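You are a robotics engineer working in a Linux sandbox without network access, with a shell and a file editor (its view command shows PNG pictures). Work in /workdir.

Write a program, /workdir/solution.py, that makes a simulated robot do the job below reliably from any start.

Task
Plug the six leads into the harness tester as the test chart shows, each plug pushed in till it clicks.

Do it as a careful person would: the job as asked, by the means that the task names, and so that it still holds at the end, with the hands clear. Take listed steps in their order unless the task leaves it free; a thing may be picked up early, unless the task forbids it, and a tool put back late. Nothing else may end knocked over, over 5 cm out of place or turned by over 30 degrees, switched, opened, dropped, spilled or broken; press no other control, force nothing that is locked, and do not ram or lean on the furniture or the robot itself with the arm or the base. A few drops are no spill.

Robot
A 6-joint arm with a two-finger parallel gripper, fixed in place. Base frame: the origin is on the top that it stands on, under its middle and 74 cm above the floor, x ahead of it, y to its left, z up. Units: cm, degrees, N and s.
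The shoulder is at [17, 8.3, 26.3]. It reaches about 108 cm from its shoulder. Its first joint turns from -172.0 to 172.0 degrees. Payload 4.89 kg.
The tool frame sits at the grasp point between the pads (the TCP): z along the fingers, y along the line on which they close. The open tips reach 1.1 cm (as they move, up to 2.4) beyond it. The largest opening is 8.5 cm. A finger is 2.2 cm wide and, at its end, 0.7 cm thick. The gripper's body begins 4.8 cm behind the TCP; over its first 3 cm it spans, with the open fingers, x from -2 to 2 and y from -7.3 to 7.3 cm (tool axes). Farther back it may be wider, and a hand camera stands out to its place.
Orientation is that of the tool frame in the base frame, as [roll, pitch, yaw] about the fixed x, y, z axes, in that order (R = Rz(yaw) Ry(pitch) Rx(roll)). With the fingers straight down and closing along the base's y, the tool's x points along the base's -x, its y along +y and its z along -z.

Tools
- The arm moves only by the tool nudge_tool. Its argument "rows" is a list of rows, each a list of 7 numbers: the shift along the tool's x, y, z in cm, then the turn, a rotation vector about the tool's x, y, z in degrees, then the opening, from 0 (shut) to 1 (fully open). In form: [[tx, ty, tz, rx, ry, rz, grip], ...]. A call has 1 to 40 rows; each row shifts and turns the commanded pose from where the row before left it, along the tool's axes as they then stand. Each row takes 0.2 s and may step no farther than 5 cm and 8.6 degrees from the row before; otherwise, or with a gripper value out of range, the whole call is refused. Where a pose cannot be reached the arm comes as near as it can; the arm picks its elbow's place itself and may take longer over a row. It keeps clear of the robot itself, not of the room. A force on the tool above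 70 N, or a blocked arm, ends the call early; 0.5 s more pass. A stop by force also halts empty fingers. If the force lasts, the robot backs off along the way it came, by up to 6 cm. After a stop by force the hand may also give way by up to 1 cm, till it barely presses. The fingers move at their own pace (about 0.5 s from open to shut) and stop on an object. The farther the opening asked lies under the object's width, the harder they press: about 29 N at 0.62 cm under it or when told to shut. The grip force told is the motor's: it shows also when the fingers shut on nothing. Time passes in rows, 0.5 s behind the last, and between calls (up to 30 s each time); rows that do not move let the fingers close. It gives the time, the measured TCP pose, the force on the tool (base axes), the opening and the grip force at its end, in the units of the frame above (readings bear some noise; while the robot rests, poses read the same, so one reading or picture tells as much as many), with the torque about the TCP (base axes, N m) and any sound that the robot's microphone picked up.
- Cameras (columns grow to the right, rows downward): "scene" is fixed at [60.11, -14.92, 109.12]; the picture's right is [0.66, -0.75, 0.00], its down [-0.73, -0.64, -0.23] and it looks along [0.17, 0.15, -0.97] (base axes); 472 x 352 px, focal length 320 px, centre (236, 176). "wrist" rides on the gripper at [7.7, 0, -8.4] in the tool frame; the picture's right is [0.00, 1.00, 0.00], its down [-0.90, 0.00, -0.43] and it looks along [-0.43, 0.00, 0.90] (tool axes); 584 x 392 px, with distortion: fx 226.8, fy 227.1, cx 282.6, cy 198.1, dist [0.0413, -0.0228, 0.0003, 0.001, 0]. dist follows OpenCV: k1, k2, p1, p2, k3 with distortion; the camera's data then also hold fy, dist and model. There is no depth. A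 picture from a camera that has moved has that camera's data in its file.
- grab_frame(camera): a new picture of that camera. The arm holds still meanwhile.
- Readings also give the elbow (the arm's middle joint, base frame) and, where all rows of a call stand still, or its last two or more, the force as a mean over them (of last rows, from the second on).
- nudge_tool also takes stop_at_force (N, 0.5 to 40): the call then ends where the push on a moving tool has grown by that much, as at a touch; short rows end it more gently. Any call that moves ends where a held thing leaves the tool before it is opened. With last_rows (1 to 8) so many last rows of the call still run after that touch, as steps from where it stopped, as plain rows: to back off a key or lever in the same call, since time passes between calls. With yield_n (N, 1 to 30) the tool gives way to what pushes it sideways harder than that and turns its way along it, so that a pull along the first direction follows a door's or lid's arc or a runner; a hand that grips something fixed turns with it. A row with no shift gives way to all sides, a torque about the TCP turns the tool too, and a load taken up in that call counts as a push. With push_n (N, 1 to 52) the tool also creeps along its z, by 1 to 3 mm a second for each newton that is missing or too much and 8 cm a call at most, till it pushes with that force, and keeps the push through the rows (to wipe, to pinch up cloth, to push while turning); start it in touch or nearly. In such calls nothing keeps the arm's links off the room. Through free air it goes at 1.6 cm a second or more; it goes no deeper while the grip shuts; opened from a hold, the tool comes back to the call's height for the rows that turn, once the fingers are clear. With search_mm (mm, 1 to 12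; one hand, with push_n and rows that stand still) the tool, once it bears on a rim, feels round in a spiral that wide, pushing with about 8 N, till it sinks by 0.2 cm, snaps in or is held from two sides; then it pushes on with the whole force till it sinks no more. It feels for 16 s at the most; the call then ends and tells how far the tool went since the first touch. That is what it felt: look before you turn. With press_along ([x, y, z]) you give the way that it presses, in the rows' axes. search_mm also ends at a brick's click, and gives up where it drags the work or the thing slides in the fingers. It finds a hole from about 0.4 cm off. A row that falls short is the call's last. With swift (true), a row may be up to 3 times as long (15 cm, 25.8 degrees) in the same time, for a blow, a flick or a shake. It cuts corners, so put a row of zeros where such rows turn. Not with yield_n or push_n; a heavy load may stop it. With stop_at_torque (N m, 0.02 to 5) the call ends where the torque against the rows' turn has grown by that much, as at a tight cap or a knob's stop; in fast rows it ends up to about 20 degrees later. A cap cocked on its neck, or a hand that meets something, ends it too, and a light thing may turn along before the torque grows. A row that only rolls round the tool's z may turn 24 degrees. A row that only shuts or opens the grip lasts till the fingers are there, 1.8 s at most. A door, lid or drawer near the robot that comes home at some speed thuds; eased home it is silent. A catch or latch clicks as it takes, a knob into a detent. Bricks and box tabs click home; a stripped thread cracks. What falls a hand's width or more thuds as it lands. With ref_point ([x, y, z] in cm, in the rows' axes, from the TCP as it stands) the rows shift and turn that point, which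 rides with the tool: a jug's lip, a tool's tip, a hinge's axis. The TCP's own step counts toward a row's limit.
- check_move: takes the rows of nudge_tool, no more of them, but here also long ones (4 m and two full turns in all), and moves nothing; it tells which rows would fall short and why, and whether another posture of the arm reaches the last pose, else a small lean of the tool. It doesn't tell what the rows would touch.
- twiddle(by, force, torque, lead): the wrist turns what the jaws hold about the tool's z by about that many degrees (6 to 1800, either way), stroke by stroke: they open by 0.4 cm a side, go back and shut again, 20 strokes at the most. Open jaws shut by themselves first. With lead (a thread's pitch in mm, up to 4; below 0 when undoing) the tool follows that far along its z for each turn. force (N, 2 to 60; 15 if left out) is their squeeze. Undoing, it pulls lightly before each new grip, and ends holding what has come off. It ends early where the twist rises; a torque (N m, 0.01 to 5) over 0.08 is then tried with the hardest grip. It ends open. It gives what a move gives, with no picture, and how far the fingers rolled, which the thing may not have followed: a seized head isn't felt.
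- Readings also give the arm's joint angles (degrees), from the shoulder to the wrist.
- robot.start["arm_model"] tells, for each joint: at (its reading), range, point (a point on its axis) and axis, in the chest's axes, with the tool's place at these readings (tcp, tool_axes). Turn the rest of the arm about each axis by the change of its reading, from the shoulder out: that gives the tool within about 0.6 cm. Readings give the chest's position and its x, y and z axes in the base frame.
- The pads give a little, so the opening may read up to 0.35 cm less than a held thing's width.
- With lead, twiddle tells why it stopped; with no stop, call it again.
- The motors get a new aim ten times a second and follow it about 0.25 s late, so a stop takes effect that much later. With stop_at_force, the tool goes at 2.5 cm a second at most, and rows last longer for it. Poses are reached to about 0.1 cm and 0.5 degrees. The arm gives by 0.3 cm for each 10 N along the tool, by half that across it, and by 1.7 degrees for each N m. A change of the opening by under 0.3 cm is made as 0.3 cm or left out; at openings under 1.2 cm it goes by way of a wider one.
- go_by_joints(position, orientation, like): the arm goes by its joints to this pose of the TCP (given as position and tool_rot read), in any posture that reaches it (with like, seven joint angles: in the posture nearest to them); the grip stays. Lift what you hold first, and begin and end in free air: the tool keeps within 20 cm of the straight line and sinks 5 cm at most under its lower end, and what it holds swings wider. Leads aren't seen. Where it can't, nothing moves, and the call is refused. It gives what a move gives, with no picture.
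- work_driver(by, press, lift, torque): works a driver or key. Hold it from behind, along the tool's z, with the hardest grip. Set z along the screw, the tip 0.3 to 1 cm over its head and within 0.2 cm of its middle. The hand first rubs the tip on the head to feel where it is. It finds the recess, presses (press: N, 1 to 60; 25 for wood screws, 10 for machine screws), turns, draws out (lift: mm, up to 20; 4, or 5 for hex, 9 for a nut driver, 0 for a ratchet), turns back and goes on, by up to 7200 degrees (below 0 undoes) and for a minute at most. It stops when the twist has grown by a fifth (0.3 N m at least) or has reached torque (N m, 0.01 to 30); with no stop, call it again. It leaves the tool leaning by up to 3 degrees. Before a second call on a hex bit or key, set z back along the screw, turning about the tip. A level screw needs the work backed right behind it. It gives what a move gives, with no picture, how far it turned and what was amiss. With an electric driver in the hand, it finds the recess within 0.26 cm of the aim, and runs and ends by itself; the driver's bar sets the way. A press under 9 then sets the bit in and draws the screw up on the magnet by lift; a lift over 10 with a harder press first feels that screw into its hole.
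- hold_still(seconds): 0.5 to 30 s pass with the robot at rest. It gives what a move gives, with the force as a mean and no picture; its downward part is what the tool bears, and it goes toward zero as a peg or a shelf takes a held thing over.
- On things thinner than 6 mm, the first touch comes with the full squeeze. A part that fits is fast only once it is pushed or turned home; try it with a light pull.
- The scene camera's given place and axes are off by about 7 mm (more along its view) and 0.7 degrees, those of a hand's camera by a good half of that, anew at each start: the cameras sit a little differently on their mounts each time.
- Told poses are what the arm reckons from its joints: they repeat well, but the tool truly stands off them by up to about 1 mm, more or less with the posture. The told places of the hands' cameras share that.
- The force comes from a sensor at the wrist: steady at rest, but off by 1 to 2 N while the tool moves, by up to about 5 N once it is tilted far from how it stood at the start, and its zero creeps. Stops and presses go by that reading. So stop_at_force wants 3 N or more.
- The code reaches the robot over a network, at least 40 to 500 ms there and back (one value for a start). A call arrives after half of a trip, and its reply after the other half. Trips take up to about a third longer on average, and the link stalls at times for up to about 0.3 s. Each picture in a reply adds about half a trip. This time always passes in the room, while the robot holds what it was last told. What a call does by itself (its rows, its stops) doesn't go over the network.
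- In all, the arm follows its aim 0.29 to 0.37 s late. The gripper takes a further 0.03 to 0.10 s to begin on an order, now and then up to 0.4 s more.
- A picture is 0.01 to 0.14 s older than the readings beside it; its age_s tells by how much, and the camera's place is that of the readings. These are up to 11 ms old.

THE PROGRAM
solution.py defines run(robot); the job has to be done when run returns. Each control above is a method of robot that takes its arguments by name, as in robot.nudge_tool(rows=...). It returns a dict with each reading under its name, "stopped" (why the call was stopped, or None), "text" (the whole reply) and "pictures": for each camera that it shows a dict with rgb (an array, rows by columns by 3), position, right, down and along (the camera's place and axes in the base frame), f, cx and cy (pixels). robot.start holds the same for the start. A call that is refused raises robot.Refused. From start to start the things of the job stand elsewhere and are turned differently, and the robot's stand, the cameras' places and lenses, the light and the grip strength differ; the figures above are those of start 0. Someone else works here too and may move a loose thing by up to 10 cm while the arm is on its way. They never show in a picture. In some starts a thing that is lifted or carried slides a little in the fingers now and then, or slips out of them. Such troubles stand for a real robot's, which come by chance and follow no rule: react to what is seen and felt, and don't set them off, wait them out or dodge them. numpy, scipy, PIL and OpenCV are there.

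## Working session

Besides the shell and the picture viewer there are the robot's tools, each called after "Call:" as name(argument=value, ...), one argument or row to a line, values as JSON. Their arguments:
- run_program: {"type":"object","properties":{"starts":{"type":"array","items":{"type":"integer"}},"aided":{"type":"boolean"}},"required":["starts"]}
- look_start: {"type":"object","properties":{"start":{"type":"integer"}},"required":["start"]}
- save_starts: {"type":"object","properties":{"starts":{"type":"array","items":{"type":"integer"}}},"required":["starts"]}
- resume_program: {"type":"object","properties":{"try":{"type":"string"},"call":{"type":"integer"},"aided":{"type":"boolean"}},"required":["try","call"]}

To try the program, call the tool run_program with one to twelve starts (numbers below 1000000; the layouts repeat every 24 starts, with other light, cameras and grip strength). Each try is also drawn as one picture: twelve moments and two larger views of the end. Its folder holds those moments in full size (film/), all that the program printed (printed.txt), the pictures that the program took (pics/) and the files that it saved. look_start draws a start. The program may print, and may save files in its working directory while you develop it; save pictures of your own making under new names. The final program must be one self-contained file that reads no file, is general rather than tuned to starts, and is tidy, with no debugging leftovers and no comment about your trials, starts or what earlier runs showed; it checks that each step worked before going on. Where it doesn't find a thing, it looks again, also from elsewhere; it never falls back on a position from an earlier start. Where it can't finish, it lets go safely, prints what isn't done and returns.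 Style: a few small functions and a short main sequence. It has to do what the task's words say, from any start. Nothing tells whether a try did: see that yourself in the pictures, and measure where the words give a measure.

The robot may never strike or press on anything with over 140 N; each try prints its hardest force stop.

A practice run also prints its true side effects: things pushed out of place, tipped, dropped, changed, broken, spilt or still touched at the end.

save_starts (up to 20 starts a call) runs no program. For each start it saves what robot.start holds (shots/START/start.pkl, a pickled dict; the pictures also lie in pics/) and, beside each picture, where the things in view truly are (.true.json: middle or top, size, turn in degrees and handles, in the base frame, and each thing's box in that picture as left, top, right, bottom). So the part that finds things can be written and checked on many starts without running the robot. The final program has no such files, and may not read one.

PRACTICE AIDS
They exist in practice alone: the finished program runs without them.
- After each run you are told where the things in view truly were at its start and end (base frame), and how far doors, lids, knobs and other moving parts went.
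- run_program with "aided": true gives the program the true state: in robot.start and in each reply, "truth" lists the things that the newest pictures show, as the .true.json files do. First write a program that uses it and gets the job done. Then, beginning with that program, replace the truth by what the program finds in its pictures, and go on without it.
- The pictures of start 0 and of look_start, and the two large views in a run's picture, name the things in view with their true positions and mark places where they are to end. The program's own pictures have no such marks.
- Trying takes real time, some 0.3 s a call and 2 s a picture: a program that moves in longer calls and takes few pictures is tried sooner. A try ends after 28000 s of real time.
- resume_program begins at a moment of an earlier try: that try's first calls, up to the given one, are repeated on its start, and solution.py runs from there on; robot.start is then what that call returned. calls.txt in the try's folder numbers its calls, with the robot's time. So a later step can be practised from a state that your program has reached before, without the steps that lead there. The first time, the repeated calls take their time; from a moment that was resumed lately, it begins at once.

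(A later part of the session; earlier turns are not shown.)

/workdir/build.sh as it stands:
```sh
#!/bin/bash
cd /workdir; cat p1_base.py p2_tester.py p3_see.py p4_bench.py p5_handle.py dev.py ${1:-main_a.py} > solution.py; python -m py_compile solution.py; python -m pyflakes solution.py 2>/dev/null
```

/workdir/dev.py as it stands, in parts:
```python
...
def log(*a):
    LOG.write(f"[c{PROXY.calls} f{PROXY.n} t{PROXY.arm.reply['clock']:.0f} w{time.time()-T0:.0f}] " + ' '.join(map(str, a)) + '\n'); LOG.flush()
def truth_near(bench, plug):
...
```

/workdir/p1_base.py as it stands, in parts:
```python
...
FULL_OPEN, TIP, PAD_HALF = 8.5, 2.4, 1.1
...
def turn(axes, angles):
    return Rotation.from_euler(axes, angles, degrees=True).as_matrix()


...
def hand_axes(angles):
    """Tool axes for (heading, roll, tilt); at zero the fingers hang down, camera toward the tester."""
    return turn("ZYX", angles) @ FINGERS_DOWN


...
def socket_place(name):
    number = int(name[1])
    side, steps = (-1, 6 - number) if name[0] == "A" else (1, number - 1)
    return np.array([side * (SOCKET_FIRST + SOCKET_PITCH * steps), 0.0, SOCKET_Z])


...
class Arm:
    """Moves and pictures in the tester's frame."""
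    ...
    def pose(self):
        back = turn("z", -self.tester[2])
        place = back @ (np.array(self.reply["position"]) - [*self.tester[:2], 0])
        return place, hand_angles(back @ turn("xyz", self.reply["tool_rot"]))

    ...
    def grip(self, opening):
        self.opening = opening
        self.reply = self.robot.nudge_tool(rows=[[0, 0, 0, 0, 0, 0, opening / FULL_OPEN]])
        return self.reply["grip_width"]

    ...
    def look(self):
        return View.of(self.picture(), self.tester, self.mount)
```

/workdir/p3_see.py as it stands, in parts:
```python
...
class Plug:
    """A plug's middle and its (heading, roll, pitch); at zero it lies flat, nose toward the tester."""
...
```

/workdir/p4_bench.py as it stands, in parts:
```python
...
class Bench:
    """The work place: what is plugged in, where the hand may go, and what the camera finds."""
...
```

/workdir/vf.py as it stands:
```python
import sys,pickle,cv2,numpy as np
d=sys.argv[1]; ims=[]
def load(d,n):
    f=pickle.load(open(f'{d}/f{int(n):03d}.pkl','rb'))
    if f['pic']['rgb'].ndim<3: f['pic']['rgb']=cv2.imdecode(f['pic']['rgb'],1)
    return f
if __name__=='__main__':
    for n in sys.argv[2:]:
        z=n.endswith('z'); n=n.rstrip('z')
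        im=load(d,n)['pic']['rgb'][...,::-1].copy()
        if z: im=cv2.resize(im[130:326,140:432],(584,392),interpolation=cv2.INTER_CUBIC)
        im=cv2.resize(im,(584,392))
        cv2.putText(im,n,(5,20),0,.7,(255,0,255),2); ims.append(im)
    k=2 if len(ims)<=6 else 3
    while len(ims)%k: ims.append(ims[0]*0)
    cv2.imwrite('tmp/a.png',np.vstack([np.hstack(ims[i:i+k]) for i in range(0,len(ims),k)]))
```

View /workdir/runs/013_start8/film.png

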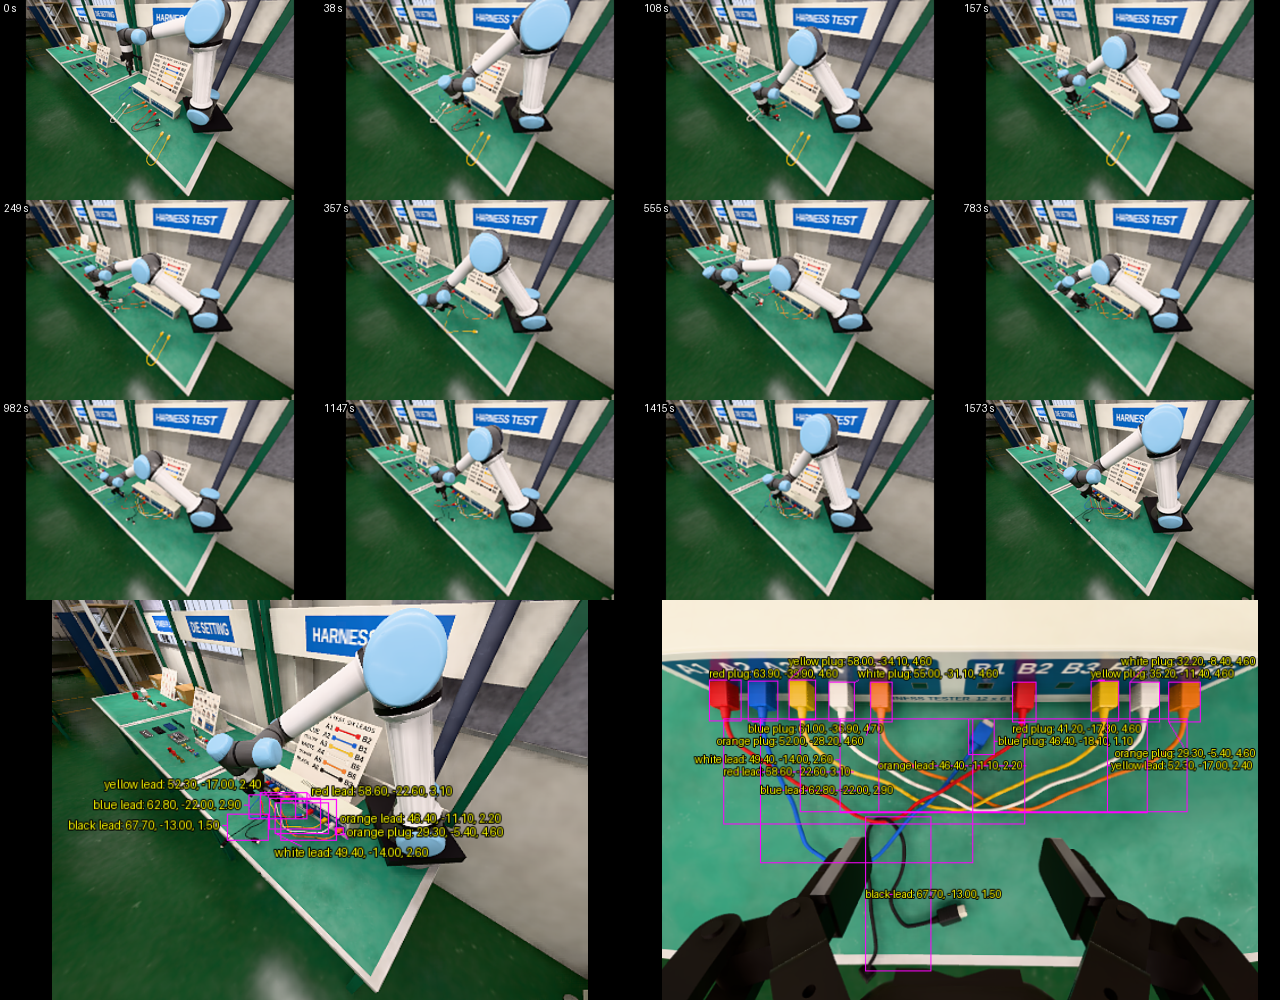

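View /workdir/runs/013_start10/film.png

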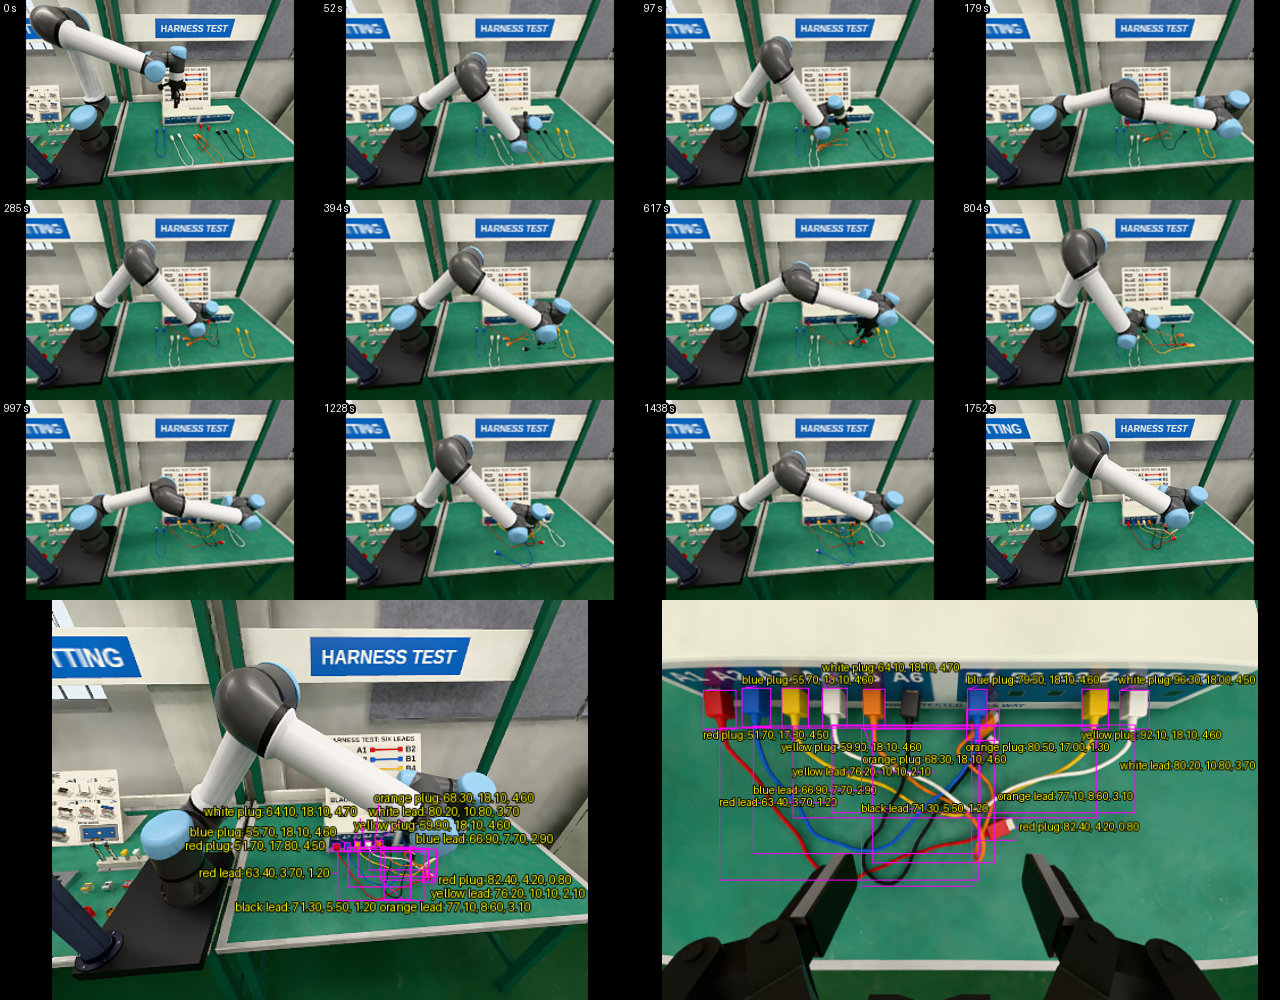

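```bash
cd /workdir; cat data.py; cat > seat.py <<'E'
import sys,glob,pickle,numpy as np
from scipy.spatial.transform import Rotation as R
d=sys.argv[1]
def sp(name):
    n=int(name[1]); s,k=(-1,6-n) if name[0]=='A' else (1,n-1); return s*(3.5+4.2*k)
state={}
for fn in sorted(glob.glob(d+'/f[0-9]*.pkl')):
    f=pickle.load(open(fn,'rb')); t=f['tester']
    for x in f['truth'] or []:
        if x['name'].endswith(' plug') and 'yaw' in x:
            p=R.from_euler('z',-t[2],degrees=True).as_matrix()@(np.array(x['centre'])-[t[0],t[1],0])
            c=x['name'].split()[0]
            for s,col in f['seated'].items():
                if col==c and abs(p[0]-sp(s))<1 and p[1]>-3.5 and p[2]>3:
                    v=(round(p[1],1),round(p[2],1),round((x['yaw']-t[2]+180)%360-180),x['tilt'])
                    if s not in state or abs(state[s][0][0]-v[0])>.11 or abs(state[s][0][2]-v[2])>1 or abs(state[s][0][3]-v[3])>1: print(fn[-8:],f['call'],s,c,v); state[s]=[v,fn]
                    state[s][1]=fn[-8:]
print({s:v[1] for s,v in state.items()})
E
python seat.py runs/013_start10; python seat.py runs/013_start8;  python seat.py runs/013_start19
```

```text
import glob,pickle,numpy as np
def frames(d):
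    import cv2
    fs=[pickle.load(open(f,'rb')) for f in sorted(glob.glob(d+'/f*.pkl'))]
    for f in fs:
        if f['pic']['rgb'].ndim<3: f['pic']['rgb']=cv2.imdecode(f['pic']['rgb'],1)
    return fs
def frames_old(d):
    return [pickle.load(open(f,'rb')) for f in sorted(glob.glob(d+'/f*.pkl'))]
def truth_plugs(fr):
    t=fr['tester']; c,s=np.cos(np.radians(t[2])),np.sin(np.radians(t[2])); out=[]
    for x in fr['truth'] or []:
        if x['name'].endswith('plug'):
            d=np.array(x['centre'])-[t[0],t[1],0]
            out.append((x['name'].split()[0],np.array([c*d[0]+s*d[1],-s*d[0]+c*d[1],d[2]]),(x['yaw']-t[2]+180)%360-180,x['tilt'],x.get('foot_top_z')))
    return out
f016.pkl 51 A1 red (np.float64(-1.3), np.float64(4.6), 0, 90)
f021.pkl 68 B2 red (np.float64(-1.3), np.float64(4.6), 0, 90)
f040.pkl 122 A1 red (np.float64(-1.5), np.float64(4.6), 8, 90)
f040.pkl 122 B2 red (np.float64(-1.5), np.float64(4.6), -8, 90)
f070.pkl 246 A1 red (np.float64(-1.6), np.float64(4.5), 9, 93)
f074.pkl 258 A1 red (np.float64(-1.6), np.float64(4.5), 7, 92)
f103.pkl 344 A5 orange (np.float64(-1.3), np.float64(4.6), 0, 89)
f141.pkl 456 A3 yellow (np.float64(-1.3), np.float64(4.6), 0, 90)
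f147.pkl 475 B4 yellow (np.float64(-1.3), np.float64(4.6), 0, 90)
f166.pkl 536 B5 white (np.float64(-1.4), np.float64(4.5), 0, 93)
f308.pkl 903 A2 blue (np.float64(-1.3), np.float64(4.6), 0, 90)
f317.pkl 932 A1 red (np.float64(-1.6), np.float64(4.5), 5, 92)
f318.pkl 940 B1 blue (np.float64(-1.3), np.float64(4.6), 0, 90)
f329.pkl 980 A4 white (np.float64(-1.3), np.float64(4.7), 0, 88)
{'A1': 'f329.pkl', 'B2': 'f069.pkl', 'A5': 'f329.pkl', 'A3': 'f329.pkl', 'B4': 'f329.pkl', 'B5': 'f329.pkl', 'A2': 'f329.pkl', 'B1': 'f329.pkl', 'A4': 'f329.pkl'}
f016.pkl 47 A1 red (np.float64(-1.5), np.float64(4.6), 0, 89)
f050.pkl 168 B6 orange (np.float64(-1.5), np.float64(4.6), 0, 90)
f059.pkl 197 A5 orange (np.float64(-1.4), np.float64(4.6), 1, 90)
f060.pkl 207 A3 yellow (np.float64(-1.5), np.float64(4.6), 0, 90)
f065.pkl 224 B4 yellow (np.float64(-1.5), np.float64(4.6), 0, 90)
f137.pkl 458 A4 white (np.float64(-1.5), np.float64(4.6), 1, 89)
f146.pkl 488 B5 white (np.float64(-1.5), np.float64(4.6), 0, 89)
f148.pkl 496 B1 blue (np.float64(-1.4), np.float64(4.6), 0, 90)
f153.pkl 513 A2 blue (np.float64(-1.5), np.float64(4.6), 0, 89)
f161.pkl 537 A2 blue (np.float64(-1.6), np.float64(4.8), 3, 85)
f180.pkl 590 B2 red (np.float64(-1.5), np.float64(4.6), -1, 89)
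f236.pkl 735 A1 red (np.float64(-1.5), np.float64(4.6), 3, 90)
f236.pkl 735 B2 red (np.float64(-1.5), np.float64(4.6), -3, 90)
f237.pkl 737 A2 blue (np.float64(-1.6), np.float64(4.7), 3, 87)
{'A1': 'f263.pkl', 'B6': 'f263.pkl', 'A5': 'f263.pkl', 'A3': 'f263.pkl', 'B4': 'f263.pkl', 'A4': 'f263.pkl', 'B5': 'f263.pkl', 'B1': 'f160.pkl', 'A2': 'f263.pkl', 'B2': 'f263.pkl'}
f016.pkl 47 A1 red (np.float64(-1.4), np.float64(4.6), 0, 89)
f026.pkl 91 B2 red (np.float64(-1.5), np.float64(4.6), 0, 89)
f039.pkl 131 A6 black (np.float64(-1.5), np.float64(4.6), 0, 90)
f039.pkl 131 B3 black (np.float64(-1.5), np.float64(4.6), 0, 89)
f051.pkl 176 B6 orange (np.float64(-1.5), np.float64(4.6), 0, 89)
f053.pkl 180 B3 black (np.float64(-1.6), np.float64(4.6), 6, 90)
f056.pkl 193 A5 orange (np.float64(-1.4), np.float64(4.6), 0, 90)
f080.pkl 289 B1 blue (np.float64(-1.5), np.float64(4.6), 0, 89)
f085.pkl 306 A2 blue (np.float64(-1.4), np.float64(4.7), 0, 88)
f095.pkl 341 A3 yellow (np.float64(-1.4), np.float64(4.6), 0, 90)
f096.pkl 343 B4 yellow (np.float64(-1.5), np.float64(4.6), 0, 90)
f134.pkl 448 B5 white (np.float64(-1.5), np.float64(4.7), 0, 88)
f139.pkl 465 A4 white (np.float64(-1.4), np.float64(4.6), 0, 90)
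{'A1': 'f139.pkl', 'B2': 'f139.pkl', 'A6': 'f049.pkl', 'B3': 'f136.pkl', 'B6': 'f139.pkl', 'A5': 'f139.pkl', 'B1': 'f139.pkl', 'A2': 'f139.pkl', 'A3': 'f139.pkl', 'B4': 'f139.pkl', 'B5': 'f139.pkl', 'A4': 'f139.pkl'}
```

```bash
cd /workdir
python vf.py runs/013_start8 9 17 18 22 23 28
```

```text
(no output)
```

View /workdir/tmp/a.png

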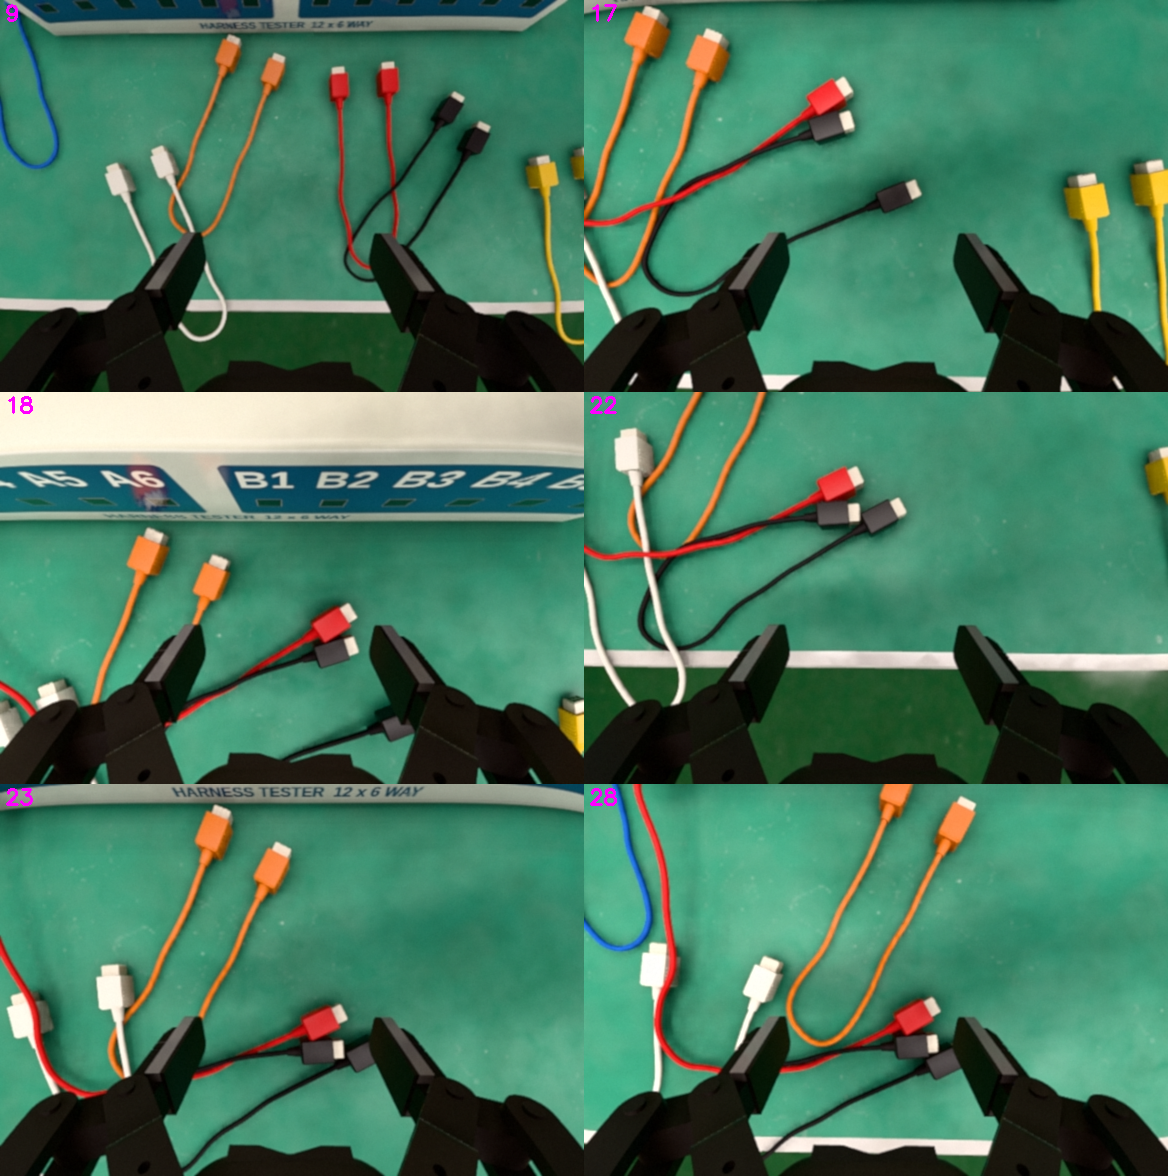

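```bash
cd /workdir; nproc; free -g | head -2; head -c 1500 runs/013_start19/calls.txt; echo; sed -n 40,50p runs/013_start19/calls.txt | cut -c1-250; cat runs/013_start19/printed.txt | head; grep -v "stopped in row" runs/013_start19/log.txt | cut -c1-170
```

```text
2
               total        used        free      shared  buff/cache   available
Mem:               3           0           3           0           0           3
1 5.0 s nudge_tool
2 5.2 s grab_frame
3 5.8 s check_move
4 8.1 s nudge_tool
5 8.3 s grab_frame
6 8.8 s check_move
7 11.5 s nudge_tool
8 11.7 s grab_frame
9 12.3 s check_move
10 14.7 s nudge_tool
11 14.9 s grab_frame
12 15.6 s check_move
13 18.4 s nudge_tool
14 18.6 s grab_frame
15 19.3 s check_move
16 22.2 s nudge_tool
17 22.4 s grab_frame
18 23.1 s check_move
19 25.4 s nudge_tool
20 25.6 s grab_frame
21 28.4 s nudge_tool
22 30.4 s nudge_tool
23 30.6 s grab_frame
24 33.0 s nudge_tool
25 33.2 s grab_frame
26 35.5 s nudge_tool
27 35.7 s grab_frame
28 43.0 s nudge_tool
29 43.3 s grab_frame
30 45.1 s nudge_tool
31 45.4 s grab_frame
32 47.2 s nudge_tool
33 47.4 s grab_frame
34 50.6 s nudge_tool
35 51.6 s nudge_tool
36 54.6 s nudge_tool
37 55.9 s nudge_tool
38 56.1 s grab_frame
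39 72.6 s nudge_tool
40 77.3 s nudge_tool
41 77.6 s grab_frame
42 79.9 s nudge_tool
43 84.0 s nudge_tool
44 85.6 s nudge_tool
45 86.9 s nudge_tool
46 89.5 s nudge_tool
47 89.8 s grab_frame
48 91.8 s nudge_tool
49 92.1 s grab_frame
50 94.0 s nudge_tool
51 94.2 s grab_frame
52 99.4 s nudge_tool
53 100.5 s nudge_tool
54 103.1 s nudge_tool
55 104.6 s nudge_tool
56 104.8 s grab_frame
57 113.2 s nudge_tool
58 113.4 s grab_frame
59 115.7 s nudge_tool
60 118.2 s nudge_tool
61 119.5 s nudge_tool
62 121.9 s nudge_tool
63 122.9 s nudge_tool
64 125.5 s nudge_tool
65 126.5 s nudge_tool
66 129.2 s nudge_tool
67 130.2 s nudge_tool
68 132.8 s nudge_tool
69 139.3 s nudge_tool
70 142.6 s nudge_tool
71 143.8 s nudge_tool
72 14
40 77.3 s nudge_tool
41 77.6 s grab_frame
42 79.9 s nudge_tool
43 84.0 s nudge_tool
44 85.6 s nudge_tool
45 86.9 s nudge_tool
46 89.5 s nudge_tool
47 89.8 s grab_frame
48 91.8 s nudge_tool
49 92.1 s grab_frame
50 94.0 s nudge_tool
[c27 f10 t36 w26] red [([4.0, -3.4], 7, 0.85), ([9.5, -2.7], 7, 0.7)] under set()
[c27 f10 t36 w26] blue [([-33.4, -13.9], -17, 0.9), ([-28.0, -15.5], -18, 0.88)] under set()
[c27 f10 t36 w26] yellow [([30.4, -8.9], 19, 0.87), ([35.7, -7.0], 18, 0.87)] under set()
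[c27 f10 t36 w26] white [([-29.4, -2.0], -7, 0.93), ([-23.9, -2.8], -6, 0.77)] under {'blue'}
[c27 f10 t36 w26] orange [([-0.3, -12.5], -1, 0.87), ([-6.0, -12.4], 0, 0.86)] under set()
[c27 f10 t36 w26] black [([20.7, -6.8], -5, 0.86), ([15.1, -6.1], -5, 0.8)] under set()
[c27 f10 t36 w26] ('red', 'black', 'orange', 'blue', 'yellow', 'white')
[c33 f13 t47 w32] plug red A1 [ 3.91 -3.38  0.8 ] [8.5 0.  0. ] 0.82 0.13 TRUE d[ 0.09 -0.08  0.  ] yaw 9 tilt 90 z [0.0, 1.6]
[c38 f14 t56 w35] grasp [ 8.5  0.  42. ] 2.75 0.13 1.89 [0.4 0.1] 0.76
[c41 f15 t77 w53] held [-0.   0.1] 0.78 1.89 TRUE d[ 0.   -0.03  0.15] yaw -0 tilt 90 z [5.1, 6.8]
[c43 f15 t84 w58] push A1 0 0 0.16 [12.9, 1.8, -8.1] 1.89 True
[c51 f18 t94 w65] plug red B2 [  2.66 -13.31   0.8 ] [-61.6   0.    0. ] 0.82 0.29 TRUE d[ 0.03 -0.14  0.1 ] yaw -61 tilt 84 z [-0.1, 2.0]
[c56 f19 t105 w69] grasp [-89.6   0.   12. ] 3.87 0.29 1.92 [-10.5  -9. ] 0.83
[c58 f20 t113 w78] held [-2.6 -1.6] 0.83 1.92 TRUE d[0.   0.74 0.15] yaw -1 tilt 83 z [4.9, 7.1]
[c60 f20 t118 w82] push B2 0 0 -1.26 [2.1, -0.8, -2.5] 1.92 False
[c62 f20 t122 w85] push B2 0 0.25 -1.29 [1.1, -0.2, -5.0] 1.92 False
[c64 f20 t126 w88] push B2 0 -0.25 -1.25 [0.6, -0.9, 0.9] 1.89 False
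[c66 f20 t129 w92] push B2 -0.2 0 -1.23 [-0.7, 0.5, -0.5] 1.92 False
[c68 f20 t133 w95] push B2 0.2 0 -1.25 [-1.2, -3.7, 1.0] 1.92 False
[c70 f20 t143 w103] TROUBLE the plug did not click into B2
[c78 f23 t153 w110] plug red B2 [  3.03 -13.02   1.05] [-75.4   0.   -5.6] 0.84 0.16 TRUE d[ 0.07 -0.04 -0.05] yaw -75 tilt 83 z [-0.1, 2.1]
[c83 f24 t164 w113] grasp [-90.4   0.    6.4] 3.35 0.16 1.89 [-1.4  0.1] 0.8
[c85 f25 t172 w121] held [-2.1 -1.9] 0.76 1.92 TRUE d[ 0.1   0.14 -0.15] yaw -1 tilt 88 z [4.9, 6.6]
[c87 f25 t179 w126] push B2 0 0 -0.15 [2.0, -0.9, 1.5] 1.89 True
[c95 f28 t187 w131] plug black A6 [15.18 -6.16  0.8 ] [-6.9  0.   0. ] 0.78 0.04 
[c100 f29 t195 w134] grasp [-6.9  0.  30. ] 2.75 0.04 1.92 [ 0.5 -0.2] 0.79
[c102 f30 t211 w147] held [-0.8 -0.1] 0.81 1.92 TRUE d[ 0.   -0.15 -0.15] yaw 1 tilt 90 z [4.9, 6.6]
[c104 f30 t217 w152] push A6 0 0 0.08 [20.6, 0.2, -6.2] 1.92 True
[c112 f33 t227 w158] plug black B3 [17.92 -8.99  0.8 ] [-49.6   0.    0. ] 0.81 0.04 
[c117 f34 t237 w161] grasp [-49.6   0.   42. ] 2.75 0.04 1.89 [0.4 0.2] 0.78
[c119 f35 t245 w168] held [-0.4 -0.5] 0.8 1.92 
[c121 f35 t252 w171] push B3 0 0 0.04 [20.1, -1.3, -7.2] 1.89 True
[c131 f39 t263 w178] plug orange B6 [ -0.29 -11.2    0.8 ] [-7.5  0.   0. ] 0.68 0.81 TRUE d[ 0.08 -0.05  0.  ] yaw -7 tilt 90 z [0.0, 1.6]
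[c135 f41 t268 w182] pull orange 0.35 0.15 [ -1.  -20.5   2.5] [-8.  0.  5.] to [ -0.7 -19.2   0.8] [-5.  0.  0.]
[c139 f41 t278 w185] pinch 0.36
[c149 f44 t292 w196] plug orange B6 [ -0.23 -18.34   0.8 ] [0.9 0.  0. ] 0.84 0.36 TRUE d[ 0.02 -0.12  0.  ] yaw 1 tilt 90 z [0.0, 1.6]
[c154 f45 t300 w200] grasp [28.9  0.  30. ] 3.87 0.36 0.2 [-0.9 -0.9] -0.35
[c154 f45 t300 w200] TROUBLE the orange plug is not square in the fingers
[c162 f48 t311 w209] plug orange B6 [ -2.01 -14.45   0.8 ] [3.8 0.  0. ] 0.79 0.26 TRUE d[ 0.   -0.11  0.  ] yaw 4 tilt 90 z [0.0, 1.6]
[c167 f49 t320 w214] grasp [18.8  0.  42. ] 3.35 0.26 1.92 [-0.9 -1. ] 0.46
[c170 f50 t340 w241] held [-0.6 -0.5] 0.57 1.92 TRUE d[0.   0.32 0.05] yaw -0 tilt 89 z [5.1, 6.8]
[c172 f50 t346 w248] push B6 0 0 -0.24 [1.4, 0.5, -2.6] 1.92 True
[c180 f53 t356 w258] plug orange A5 [ -0.96 -13.52   0.8 ] [69.6  0.   0. ] 0.85 0.1 TRUE d[ 0.06 -0.03  0.  ] yaw 70 tilt 90 z [0.0, 1.6]
[c185 f54 t365 w261] grasp [69.6 -0.  30. ] 2.75 0.1 1.92 [-1.  -1.6] 0.79
[c187 f55 t374 w267] held [0.5 1. ] 0.79 1.92 TRUE d[ 0.    0.05 -0.05] yaw -0 tilt 90 z [5.0, 6.6]
[c189 f55 t381 w272] push A5 0 0 0.04 [21.0, 0.0, -6.7] 1.92 True
[c197 f58 t392 w279] plug blue B1 [-27.92 -15.51   1.01] [-18.1   0.   -1.2] 0.92 0.62 TRUE d[ 0.01 -0.01 -0.11] yaw -18 tilt 88 z [0.0, 1.7]
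[c201 f60 t396 w283] pull blue 0.57 0.25 [-30.6 -24.4   2.5] [-18.   0.   5.] to [-29.8 -19.2   0.8] [-35.   0.   0.]
[c205 f60 t405 w286] pinch 0.33
[c215 f63 t419 w296] plug blue B1 [-29.77 -18.98   0.8 ] [-33.6   0.    0. ] 0.89 0.41 TRUE d[ 0.06 -0.05  0.  ] yaw -34 tilt 90 z [0.0, 1.6]
[c220 f64 t428 w300] grasp [-5.6  0.  42. ] 3.87 0.41 2.04 [-4.8 -6.7] 0.53
[c220 f64 t428 w300] TROUBLE the blue plug is not square in the fingers
[c228 f67 t438 w307] plug blue B1 [-29.23 -18.34   0.8 ] [-23.9   0.    0. ] 0.89 0.32 TRUE d[0.02 0.01 0.  ] yaw -24 tilt 90 z [0.0, 1.6]
[c233 f68 t448 w312] grasp [-8.9  0.  42. ] 3.35 0.32 1.92 [-1.9 -4.6] 0.8
[c236 f69 t470 w329] held [-0.8  0.2] 0.82 1.92 TRUE d[-0.1   0.24 -0.15] yaw -1 tilt 88 z [4.8, 6.7]
[c238 f69 t476 w333] push B1 0 0 -0.53 [0.2, 1.4, -1.6] 1.92 False
[c240 f69 t480 w336] push B1 0 0.25 -1.07 [0.3, 1.2, -1.7] 1.92 False
[c242 f69 t484 w339] push B1 0 -0.25 -0.97 [0.5, 0.6, -1.3] 1.89 False
[c244 f69 t489 w341] push B1 -0.2 0 -1.0 [0.8, 0.4, -1.7] 1.89 False
[c246 f69 t494 w344] push B1 0.2 0 -0.52 [-0.4, -2.2, 1.0] 1.89 False
[c249 f69 t515 w364] TROUBLE the plug did not click into B1
[c257 f72 t524 w370] plug blue B1 [-29.29 -18.19   0.8 ] [-5.9  0.   0. ] 0.89 0.37 TRUE d[-0.02 -0.04  0.  ] yaw -6 tilt 90 z [0.0, 1.6]
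[c261 f74 t529 w374] pull blue 0.24 0.1 [-29.8 -23.5   2.5] [-2.  0.  5.] to [-29.6 -23.2   0.8] [-2.  0.  0.]
[c265 f74 t537 w376] pinch 0.33
[c275 f77 t550 w387] plug blue B1 [-28.81 -21.94   0.8 ] [-10.7   0.    0. ] 0.9 0.09 TRUE d[-0.   -0.08  0.  ] yaw -10 tilt 90 z [0.0, 1.6]
[c280 f78 t558 w390] grasp [-10.7   0.   30. ] 2.75 0.09 1.92 [-0.9 -1.3] 0.8
[c283 f79 t580 w407] held [-0.3 -0.6] 0.78 1.92 TRUE d[ 0.    0.04 -0.15] yaw -0 tilt 90 z [4.8, 6.5]
[c285 f79 t587 w411] push B1 0 0 -0.1 [1.3, 0.4, -1.4] 1.89 True
[c293 f82 t597 w417] plug blue A2 [-26.86 -21.16   0.8 ] [92.9  0.   0. ] 0.88 0.4 TRUE d[ 0.05 -0.07  0.  ] yaw 93 tilt 89 z [0.0, 1.7]
[c298 f83 t608 w421] grasp [107.9   0.   12. ] 3.35 0.4 1.92 [-0.6  0. ] 0.74
[c300 f84 t619 w430] held [0.1 0.1] 0.77 1.92 TRUE d[0.   0.06 0.05] yaw -0 tilt 89 z [5.1, 6.8]
[c302 f84 t626 w434] push A2 0 0 -0.04 [-4.7, 2.6, -0.8] 1.89 True
[c310 f87 t637 w441] plug yellow A3 [30.37 -8.93  0.8 ] [19.6  0.   0. ] 0.9 0.15 TRUE d[ 0.02 -0.05  0.  ] yaw 20 tilt 90 z [0.0, 1.6]
[c315 f88 t646 w444] grasp [ 4.6  0.  30. ] 3.35 0.15 1.92 [-0.8 -1.1] 0.8
[c318 f89 t673 w469] held [0.4 0.5] 0.8 1.92 TRUE d[ 0.   -0.24 -0.15] yaw -0 tilt 91 z [4.8, 6.5]
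[c320 f89 t680 w473] push A3 0 0 -0.02 [1.0, 0.6, -1.9] 1.89 True
[c328 f92 t692 w479] plug yellow B4 [ 17.92 -15.97   0.8 ] [-55.4   0.    0. ] 0.87 0.16 TRUE d[ 0.07 -0.    0.  ] yaw -55 tilt 90 z [0.0, 1.6]
[c333 f93 t702 w484] grasp [-70.4   0.   20. ] 3.35 0.16 1.92 [4.8 4.8] 0.74
[c335 f94 t710 w494] held [-1.3 -1.2] 0.77 1.92 TRUE d[ 0.   -0.17 -0.05] yaw -0 tilt 90 z [5.0, 6.7]
[c337 f94 t717 w501] push B4 0 0 0.21 [17.0, 0.7, -4.8] 1.92 True
[c363 f106 t761 w525] plug white B5 [-29.25  -2.16   0.8 ] [12.7  0.   0. ] 0.9 0.35 TRUE d[ 0.05 -0.06  0.  ] yaw 13 tilt 90 z [0.0, 1.6]
[c368 f107 t770 w527] grasp [-15.3  -0.   42. ] 3.87 0.35 2.0 [-4.2 -2.3] 0.6
[c368 f107 t770 w527] TROUBLE the white plug is not square in the fingers
[c388 f116 t800 w545] plug white B5 [-29.37  -1.74   0.8 ] [-2.9  0.   0. ] 0.84 0.23 TRUE d[ 0.08 -0.09  0.  ] yaw -3 tilt 90 z [0.0, 1.6]
[c393 f117 t810 w550] grasp [-17.9   0.   42. ] 3.35 0.23 1.96 [-10.2  -9.6] 0.58
[c396 f117 t822 w558] TROUBLE the white lead was caught or dropped on the way
[c416 f126 t851 w576] plug white B5 [-29.37  -1.61   0.8 ] [-10.1   0.    0. ] 0.71 0.26 TRUE d[0.18 0.68 0.  ] yaw -11 tilt 90 z [0.0, 1.6]
[c420 f128 t858 w580] pull white 0.29 0.11 [-30.5  -7.3   2.7] [-10.   0.  25.] to [-30.4 -18.5   0.8] [1. 0. 0.]
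[c424 f128 t865 w582] pinch 0.33
[c434 f131 t884 w596] plug white B5 [-24.45 -12.86   0.8 ] [7.3 0.  0. ] 0.9 0.02 TRUE d[ 0.05 -0.07  0.  ] yaw 7 tilt 90 z [0.0, 1.6]
[c439 f132 t893 w598] grasp [ 7.3  0.  20. ] 2.75 0.02 1.89 [1.1 1.2] 0.71
[c442 f133 t920 w616] held [-0.8 -0.7] 0.82 1.89 TRUE d[ 0.   -0.18  0.15] yaw -0 tilt 90 z [5.2, 6.8]
[c444 f133 t926 w620] push B5 0 0 0.06 [18.7, -0.7, -6.5] 1.89 True
[c452 f136 t939 w629] plug white A4 [ -5.61 -21.1    0.8 ] [91.9  0.   0. ] 0.92 0.04 TRUE d[ 0.1  -0.05  0.  ] yaw 92 tilt 90 z [0.0, 1.6]
[c457 f137 t951 w632] grasp [91.9  0.  42. ] 2.75 0.04 1.92 [-0.2 -0.8] 0.77
[c459 f138 t962 w643] held [ 0.6 -0.8] 0.82 1.92 TRUE d[ 0.1  -0.04 -0.05] yaw -0 tilt 91 z [5.0, 6.6]
[c461 f138 t968 w650] push A4 0 0 0.14 [19.3, -0.4, -6.8] 1.92 True
[c463 f138 t971 w651] SEATED 12 {'A1': 'red', 'B2': 'red', 'A6': 'black', 'B3': 'black', 'B6': 'orange', 'A5': 'orange', 'B1': 'blue', 'A2': 'blue', 'A3': 'yellow', 'B4':
```

```bash
cd /workdir; python - <<'E'
import pickle,numpy as np
f=pickle.load(open('runs/013_start19/f016.pkl','rb'))
print(f['tester'],f['mount'],f['white'],f['reply'])
for x in f['truth']: print(x)
s=pickle.load(open('shots/19/start.pkl','rb')); print(s.keys()); print(s['text']); print(s['arm_model'], s['chest position'])
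E
```

```text
[15.44430685 50.99311157 90.05618456] [ 0.43238533  0.01978108 -0.15153464  0.08000104 -0.15885339 -0.33800109] [252. 253. 234.] {'position': [26.77, 57.83, 16.17], 'tool_rot': [-179.9, -25.0, -180.0], 'grip_width': 8.52, 'clock': 89.5}
{'name': 'red lead', 'centre': [31.3, 35.9, 1.6], 'corners': [[29.9, 51.9, 1.1], [19.0, 26.5, 4.7], [35.3, 31.0, 0.6], [37.6, 35.7, 0.3]], 'top_z': 4.7}
{'name': 'red plug', 'centre': [16.9, 26.5, 4.6], 'size': [1.9, 1.6, 4.6], 'yaw': 90.0, 'tilt': 89, 'foot_top_z': [3.8, 5.5]}
{'name': 'red plug', 'centre': [28.9, 53.7, 0.9], 'size': [1.9, 1.6, 4.6], 'yaw': 29.0, 'tilt': 84, 'foot_top_z': [-0.1, 2.0]}
{'name': 'blue lead', 'centre': [41.7, 16.7, 0.4], 'corners': [[33.0, 22.5, 0.9], [31.4, 17.0, 0.8], [48.9, 12.7, 0.2], [49.9, 16.4, 0.2]], 'top_z': 0.9}
{'name': 'blue plug', 'centre': [29.4, 17.7, 0.8], 'size': [1.9, 1.6, 4.6], 'yaw': 72.0, 'tilt': 90, 'foot_top_z': [0.0, 1.6]}
{'name': 'blue plug', 'centre': [31.0, 23.1, 0.9], 'size': [1.9, 1.6, 4.6], 'yaw': 72.0, 'tilt': 88, 'foot_top_z': [0.0, 1.7]}
{'name': 'yellow lead', 'centre': [34.8, 88.2, 0.3], 'corners': [[42.1, 92.8, 0.2], [24.5, 87.4, 0.8], [26.4, 82.1, 0.8], [43.1, 88.7, 0.2]], 'top_z': 0.8}
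{'name': 'yellow plug', 'centre': [24.4, 81.4, 0.8], 'size': [1.9, 1.6, 4.6], 'yaw': 110.0, 'tilt': 90, 'foot_top_z': [0.0, 1.6]}
{'name': 'yellow plug', 'centre': [22.5, 86.7, 0.8], 'size': [1.9, 1.6, 4.6], 'yaw': 110.0, 'tilt': 90, 'foot_top_z': [0.0, 1.6]}
{'name': 'white lead', 'centre': [29.9, 23.0, 0.3], 'corners': [[20.4, 27.0, 0.8], [19.7, 21.4, 0.8], [37.9, 20.3, 0.2], [38.1, 24.2, 0.2]], 'top_z': 0.8}
{'name': 'white plug', 'centre': [17.6, 21.7, 0.8], 'size': [1.9, 1.6, 4.6], 'yaw': 83.0, 'tilt': 90, 'foot_top_z': [0.0, 1.6]}
{'name': 'white plug', 'centre': [18.3, 27.2, 0.8], 'size': [1.9, 1.6, 4.6], 'yaw': 83.0, 'tilt': 90, 'foot_top_z': [0.0, 1.6]}
{'name': 'orange lead', 'centre': [40.0, 47.7, 0.3], 'corners': [[48.5, 49.6, 0.2], [30.1, 50.6, 0.8], [30.0, 45.1, 0.8], [47.9, 45.4, 0.2]], 'top_z': 0.8}
{'name': 'orange plug', 'centre': [27.9, 45.1, 0.8], 'size': [1.9, 1.6, 4.6], 'yaw': 89.0, 'tilt': 90, 'foot_top_z': [0.0, 1.6]}
{'name': 'orange plug', 'centre': [28.0, 50.7, 0.8], 'size': [1.9, 1.6, 4.6], 'yaw': 87.0, 'tilt': 90, 'foot_top_z': [0.0, 1.6]}
{'name': 'black lead', 'centre': [34.0, 67.7, 0.3], 'corners': [[24.4, 71.5, 0.8], [23.7, 66.0, 0.8], [41.9, 65.0, 0.2], [42.1, 69.0, 0.2]], 'top_z': 0.8}
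dict_keys(['stopped', 'text', 'clock', 'position', 'tool_rot', 'wrist_force', 'torque', 'grip_width', 'grasp_force', 'joint angles', 'elbow', 'chest position', 'chest axes', 'pictures', 'arm_model'])
clock: 0.0
position: [8.96, 55.24, 31.07]
tool_rot: [-180.0, 0.0, -180.0]
wrist_force: [0.0, 0.0, 0.0]
torque: [0.0, 0.0, 0.0]
grip_width: 8.52
grasp_force: 0.0
joint angles: [72.9, 9.1, 0.0, 100.3, 109.4, 90.0, 73.0]
elbow: [7.3, 6.61, 68.3]
chest position: [0.01, -0.01, 26.29]
chest axes: [[1.0, 0.0, 0.0], [0.0, 1.0, 0.0], [0.0, 0.0, 1.0]]
{'at': [72.92, 9.07, 0.0, 100.31, 109.38, 90.0, 72.96], 'range': [[-170.0, 170.0], [-95.0, 112.0], [0.0, 0.0], [2.0, 164.0], [-66.0, 273.0], [-170.0, 170.0], [-175.0, 175.0]], 'point': [[6.0, 0.0, 0.0], [-7.19, 4.05, 0.0], [-7.19, 4.05, 0.0], [7.3, 6.61, 41.97], [18.16, 41.96, 28.97], [6.02, 45.69, 28.97], [8.96, 55.25, 18.97]], 'axis': [[0.0, 0.0, 1.0], [-0.9559, 0.2937, 0.0], [0.0, 0.0, 0.0], [-0.9559, 0.2937, 0.0], [0.9559, -0.2937, 0.0], [-0.2937, -0.9559, 0.0], [0.0, 0.0, -1.0]], 'slides': [False, False, False, False, False, False, False], 'tcp': [8.96, 55.25, 4.76], 'tool_axes': [[-1.0, 0.0007, 0.0], [0.0007, 1.0, 0.0], [0.0, 0.0, -1.0]]} [0.01, -0.01, 26.29]
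```

```bash
cd /workdir; cat >> dev.py <<'E'
def resume(robot, rundir, start, seated=None, opening=FULL_OPEN):
    s = pickle.load(open(f'/workdir/shots/{start % 24}/start.pkl', 'rb'))
    for k in ('arm_model', 'chest position'): robot.start.setdefault(k, s[k])
    arm = Arm(robot)
    arm.tester, arm.mount, arm.white, arm.hand = pickle.load(open(f'/workdir/runs/{rundir}/calib.pkl', 'rb'))
    arm.opening = opening
    bench = Bench(arm); bench.seated = dict(seated or {})
    return arm, bench
def feel(arm):
    back = turn('z', -arm.tester[2]); r = arm.reply
    heard = [l for l in r['text'].split('\n') if 'heard' in l or 'sound' in l]
    return f"p{arm.pose()[0].round(2)} a{arm.pose()[1].round(1)} F{(back @ r['wrist_force']).round(1)} T{(back @ r['torque']).round(2)} w{r['grip_width']} {heard}"
E
cat > main_x.py <<'E'
def run(robot):
    arm, bench = resume(robot, '013_start19', 19, opening=0.0)
    log(feel(arm))
    p0, a0 = arm.pose()
    cmd = [p0.copy(), a0.copy()]
    def step(dy=0, dx=0, dz=0, yaw=0):
        axes = hand_axes(cmd[1])
        nose = cmd[0] + [0, 1.5, -1.0]
        R = turn('z', yaw)
        new = nose + R @ (cmd[0] - nose) + [dx, dy, dz]; na = cmd[1] + [yaw, 0, 0]
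        spin = Rotation.from_matrix(axes.T @ hand_axes(na)).as_rotvec(degrees=True)
        rows = [[*(axes.T @ (new - cmd[0])).tolist(), *spin.tolist(), 0]] + [[0] * 7] * 3
        arm.reply = arm.robot.nudge_tool(rows=rows)
        cmd[:] = new, na
        log((new - p0).round(2), na[0].round(1), feel(arm))
    step(0.5)
    for _ in range(14): step(0.1)
    log(arm.reply['text'])
    log('pull')
    for _ in range(16): step(-0.1)
    log('push')
    for _ in range(8): step(0.2)
    step(-0.3)
    log('yaw')
    for _ in range(6): step(yaw=2)
    arm.look(); log(truth_near(bench, Plug('red', socket_place('A1'), np.zeros(3))))
    for _ in range(2): step(yaw=-6)
    log('push again')
    step(0.15); step(0.15); step(-0.3)
    log('pull')
    for _ in range(12): step(-0.1)
    log('push')
    for _ in range(6): step(0.25)
    step(-0.3)
    log('release, regrip')
    arm.grip(2.8); arm.look(); log(truth_near(bench, Plug('red', socket_place('A1'), np.zeros(3))))
E
./build.sh main_x.py
```

```text
(no output)
```

Call:
resume_program(
  try="013_start19",
  call=42,
  aided=true,
)

```text
start 19: the program ran to its end; ended at 198 s after 73 calls; force stops 0; side effects: none; picture: runs/014_start19/film.png
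truly, at the start (base frame, cm): red lead middle [30.4, 59.6, 0.3]; red plug middle [18.9, 55.0, 0.8], turned 99.0 degrees; red plug middle [18.0, 60.5, 0.8], turned 99.0 degrees; blue lead middle [41.7, 16.7, 0.4]; blue plug middle [29.4, 17.7, 0.8], turned 72.0 degrees; blue plug middle [31.0, 23.1, 0.9], turned 72.0 degrees; yellow lead middle [34.8, 88.2, 0.3]; yellow plug middle [24.4, 81.4, 0.8], turned 110.0 degrees; yellow plug middle [22.5, 86.7, 0.8], turned 110.0 degrees; white lead middle [29.9, 23.0, 0.3]; white plug middle [17.6, 21.7, 0.8], turned 83.0 degrees; white plug middle [18.3, 27.2, 0.8], turned 83.0 degrees; orange lead middle [40.0, 47.7, 0.3]; orange plug middle [27.9, 45.1, 0.8], turned 89.0 degrees; orange plug middle [28.0, 50.7, 0.8], turned 89.0 degrees; black lead middle [34.0, 67.7, 0.3]
truly, at the end (base frame, cm): red lead middle [31.6, 35.9, 1.6]; red plug middle [17.4, 26.6, 4.6], turned 93.0 degrees; blue lead middle [41.7, 16.7, 0.4]; blue plug middle [29.4, 17.7, 0.8], turned 72.0 degrees; blue plug middle [31.0, 23.1, 0.9], turned 72.0 degrees; white lead middle [29.9, 23.0, 0.3]; white plug middle [17.6, 21.7, 0.8], turned 83.0 degrees; white plug middle [18.3, 27.2, 0.8], turned 83.0 degrees; orange lead middle [40.0, 47.7, 0.3]; orange plug middle [27.9, 45.1, 0.8], turned 89.0 degrees; black lead middle [34.0, 67.7, 0.3]; test chart middle [-7.9, 50.2, 18.5], turned 88.0 degrees
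```

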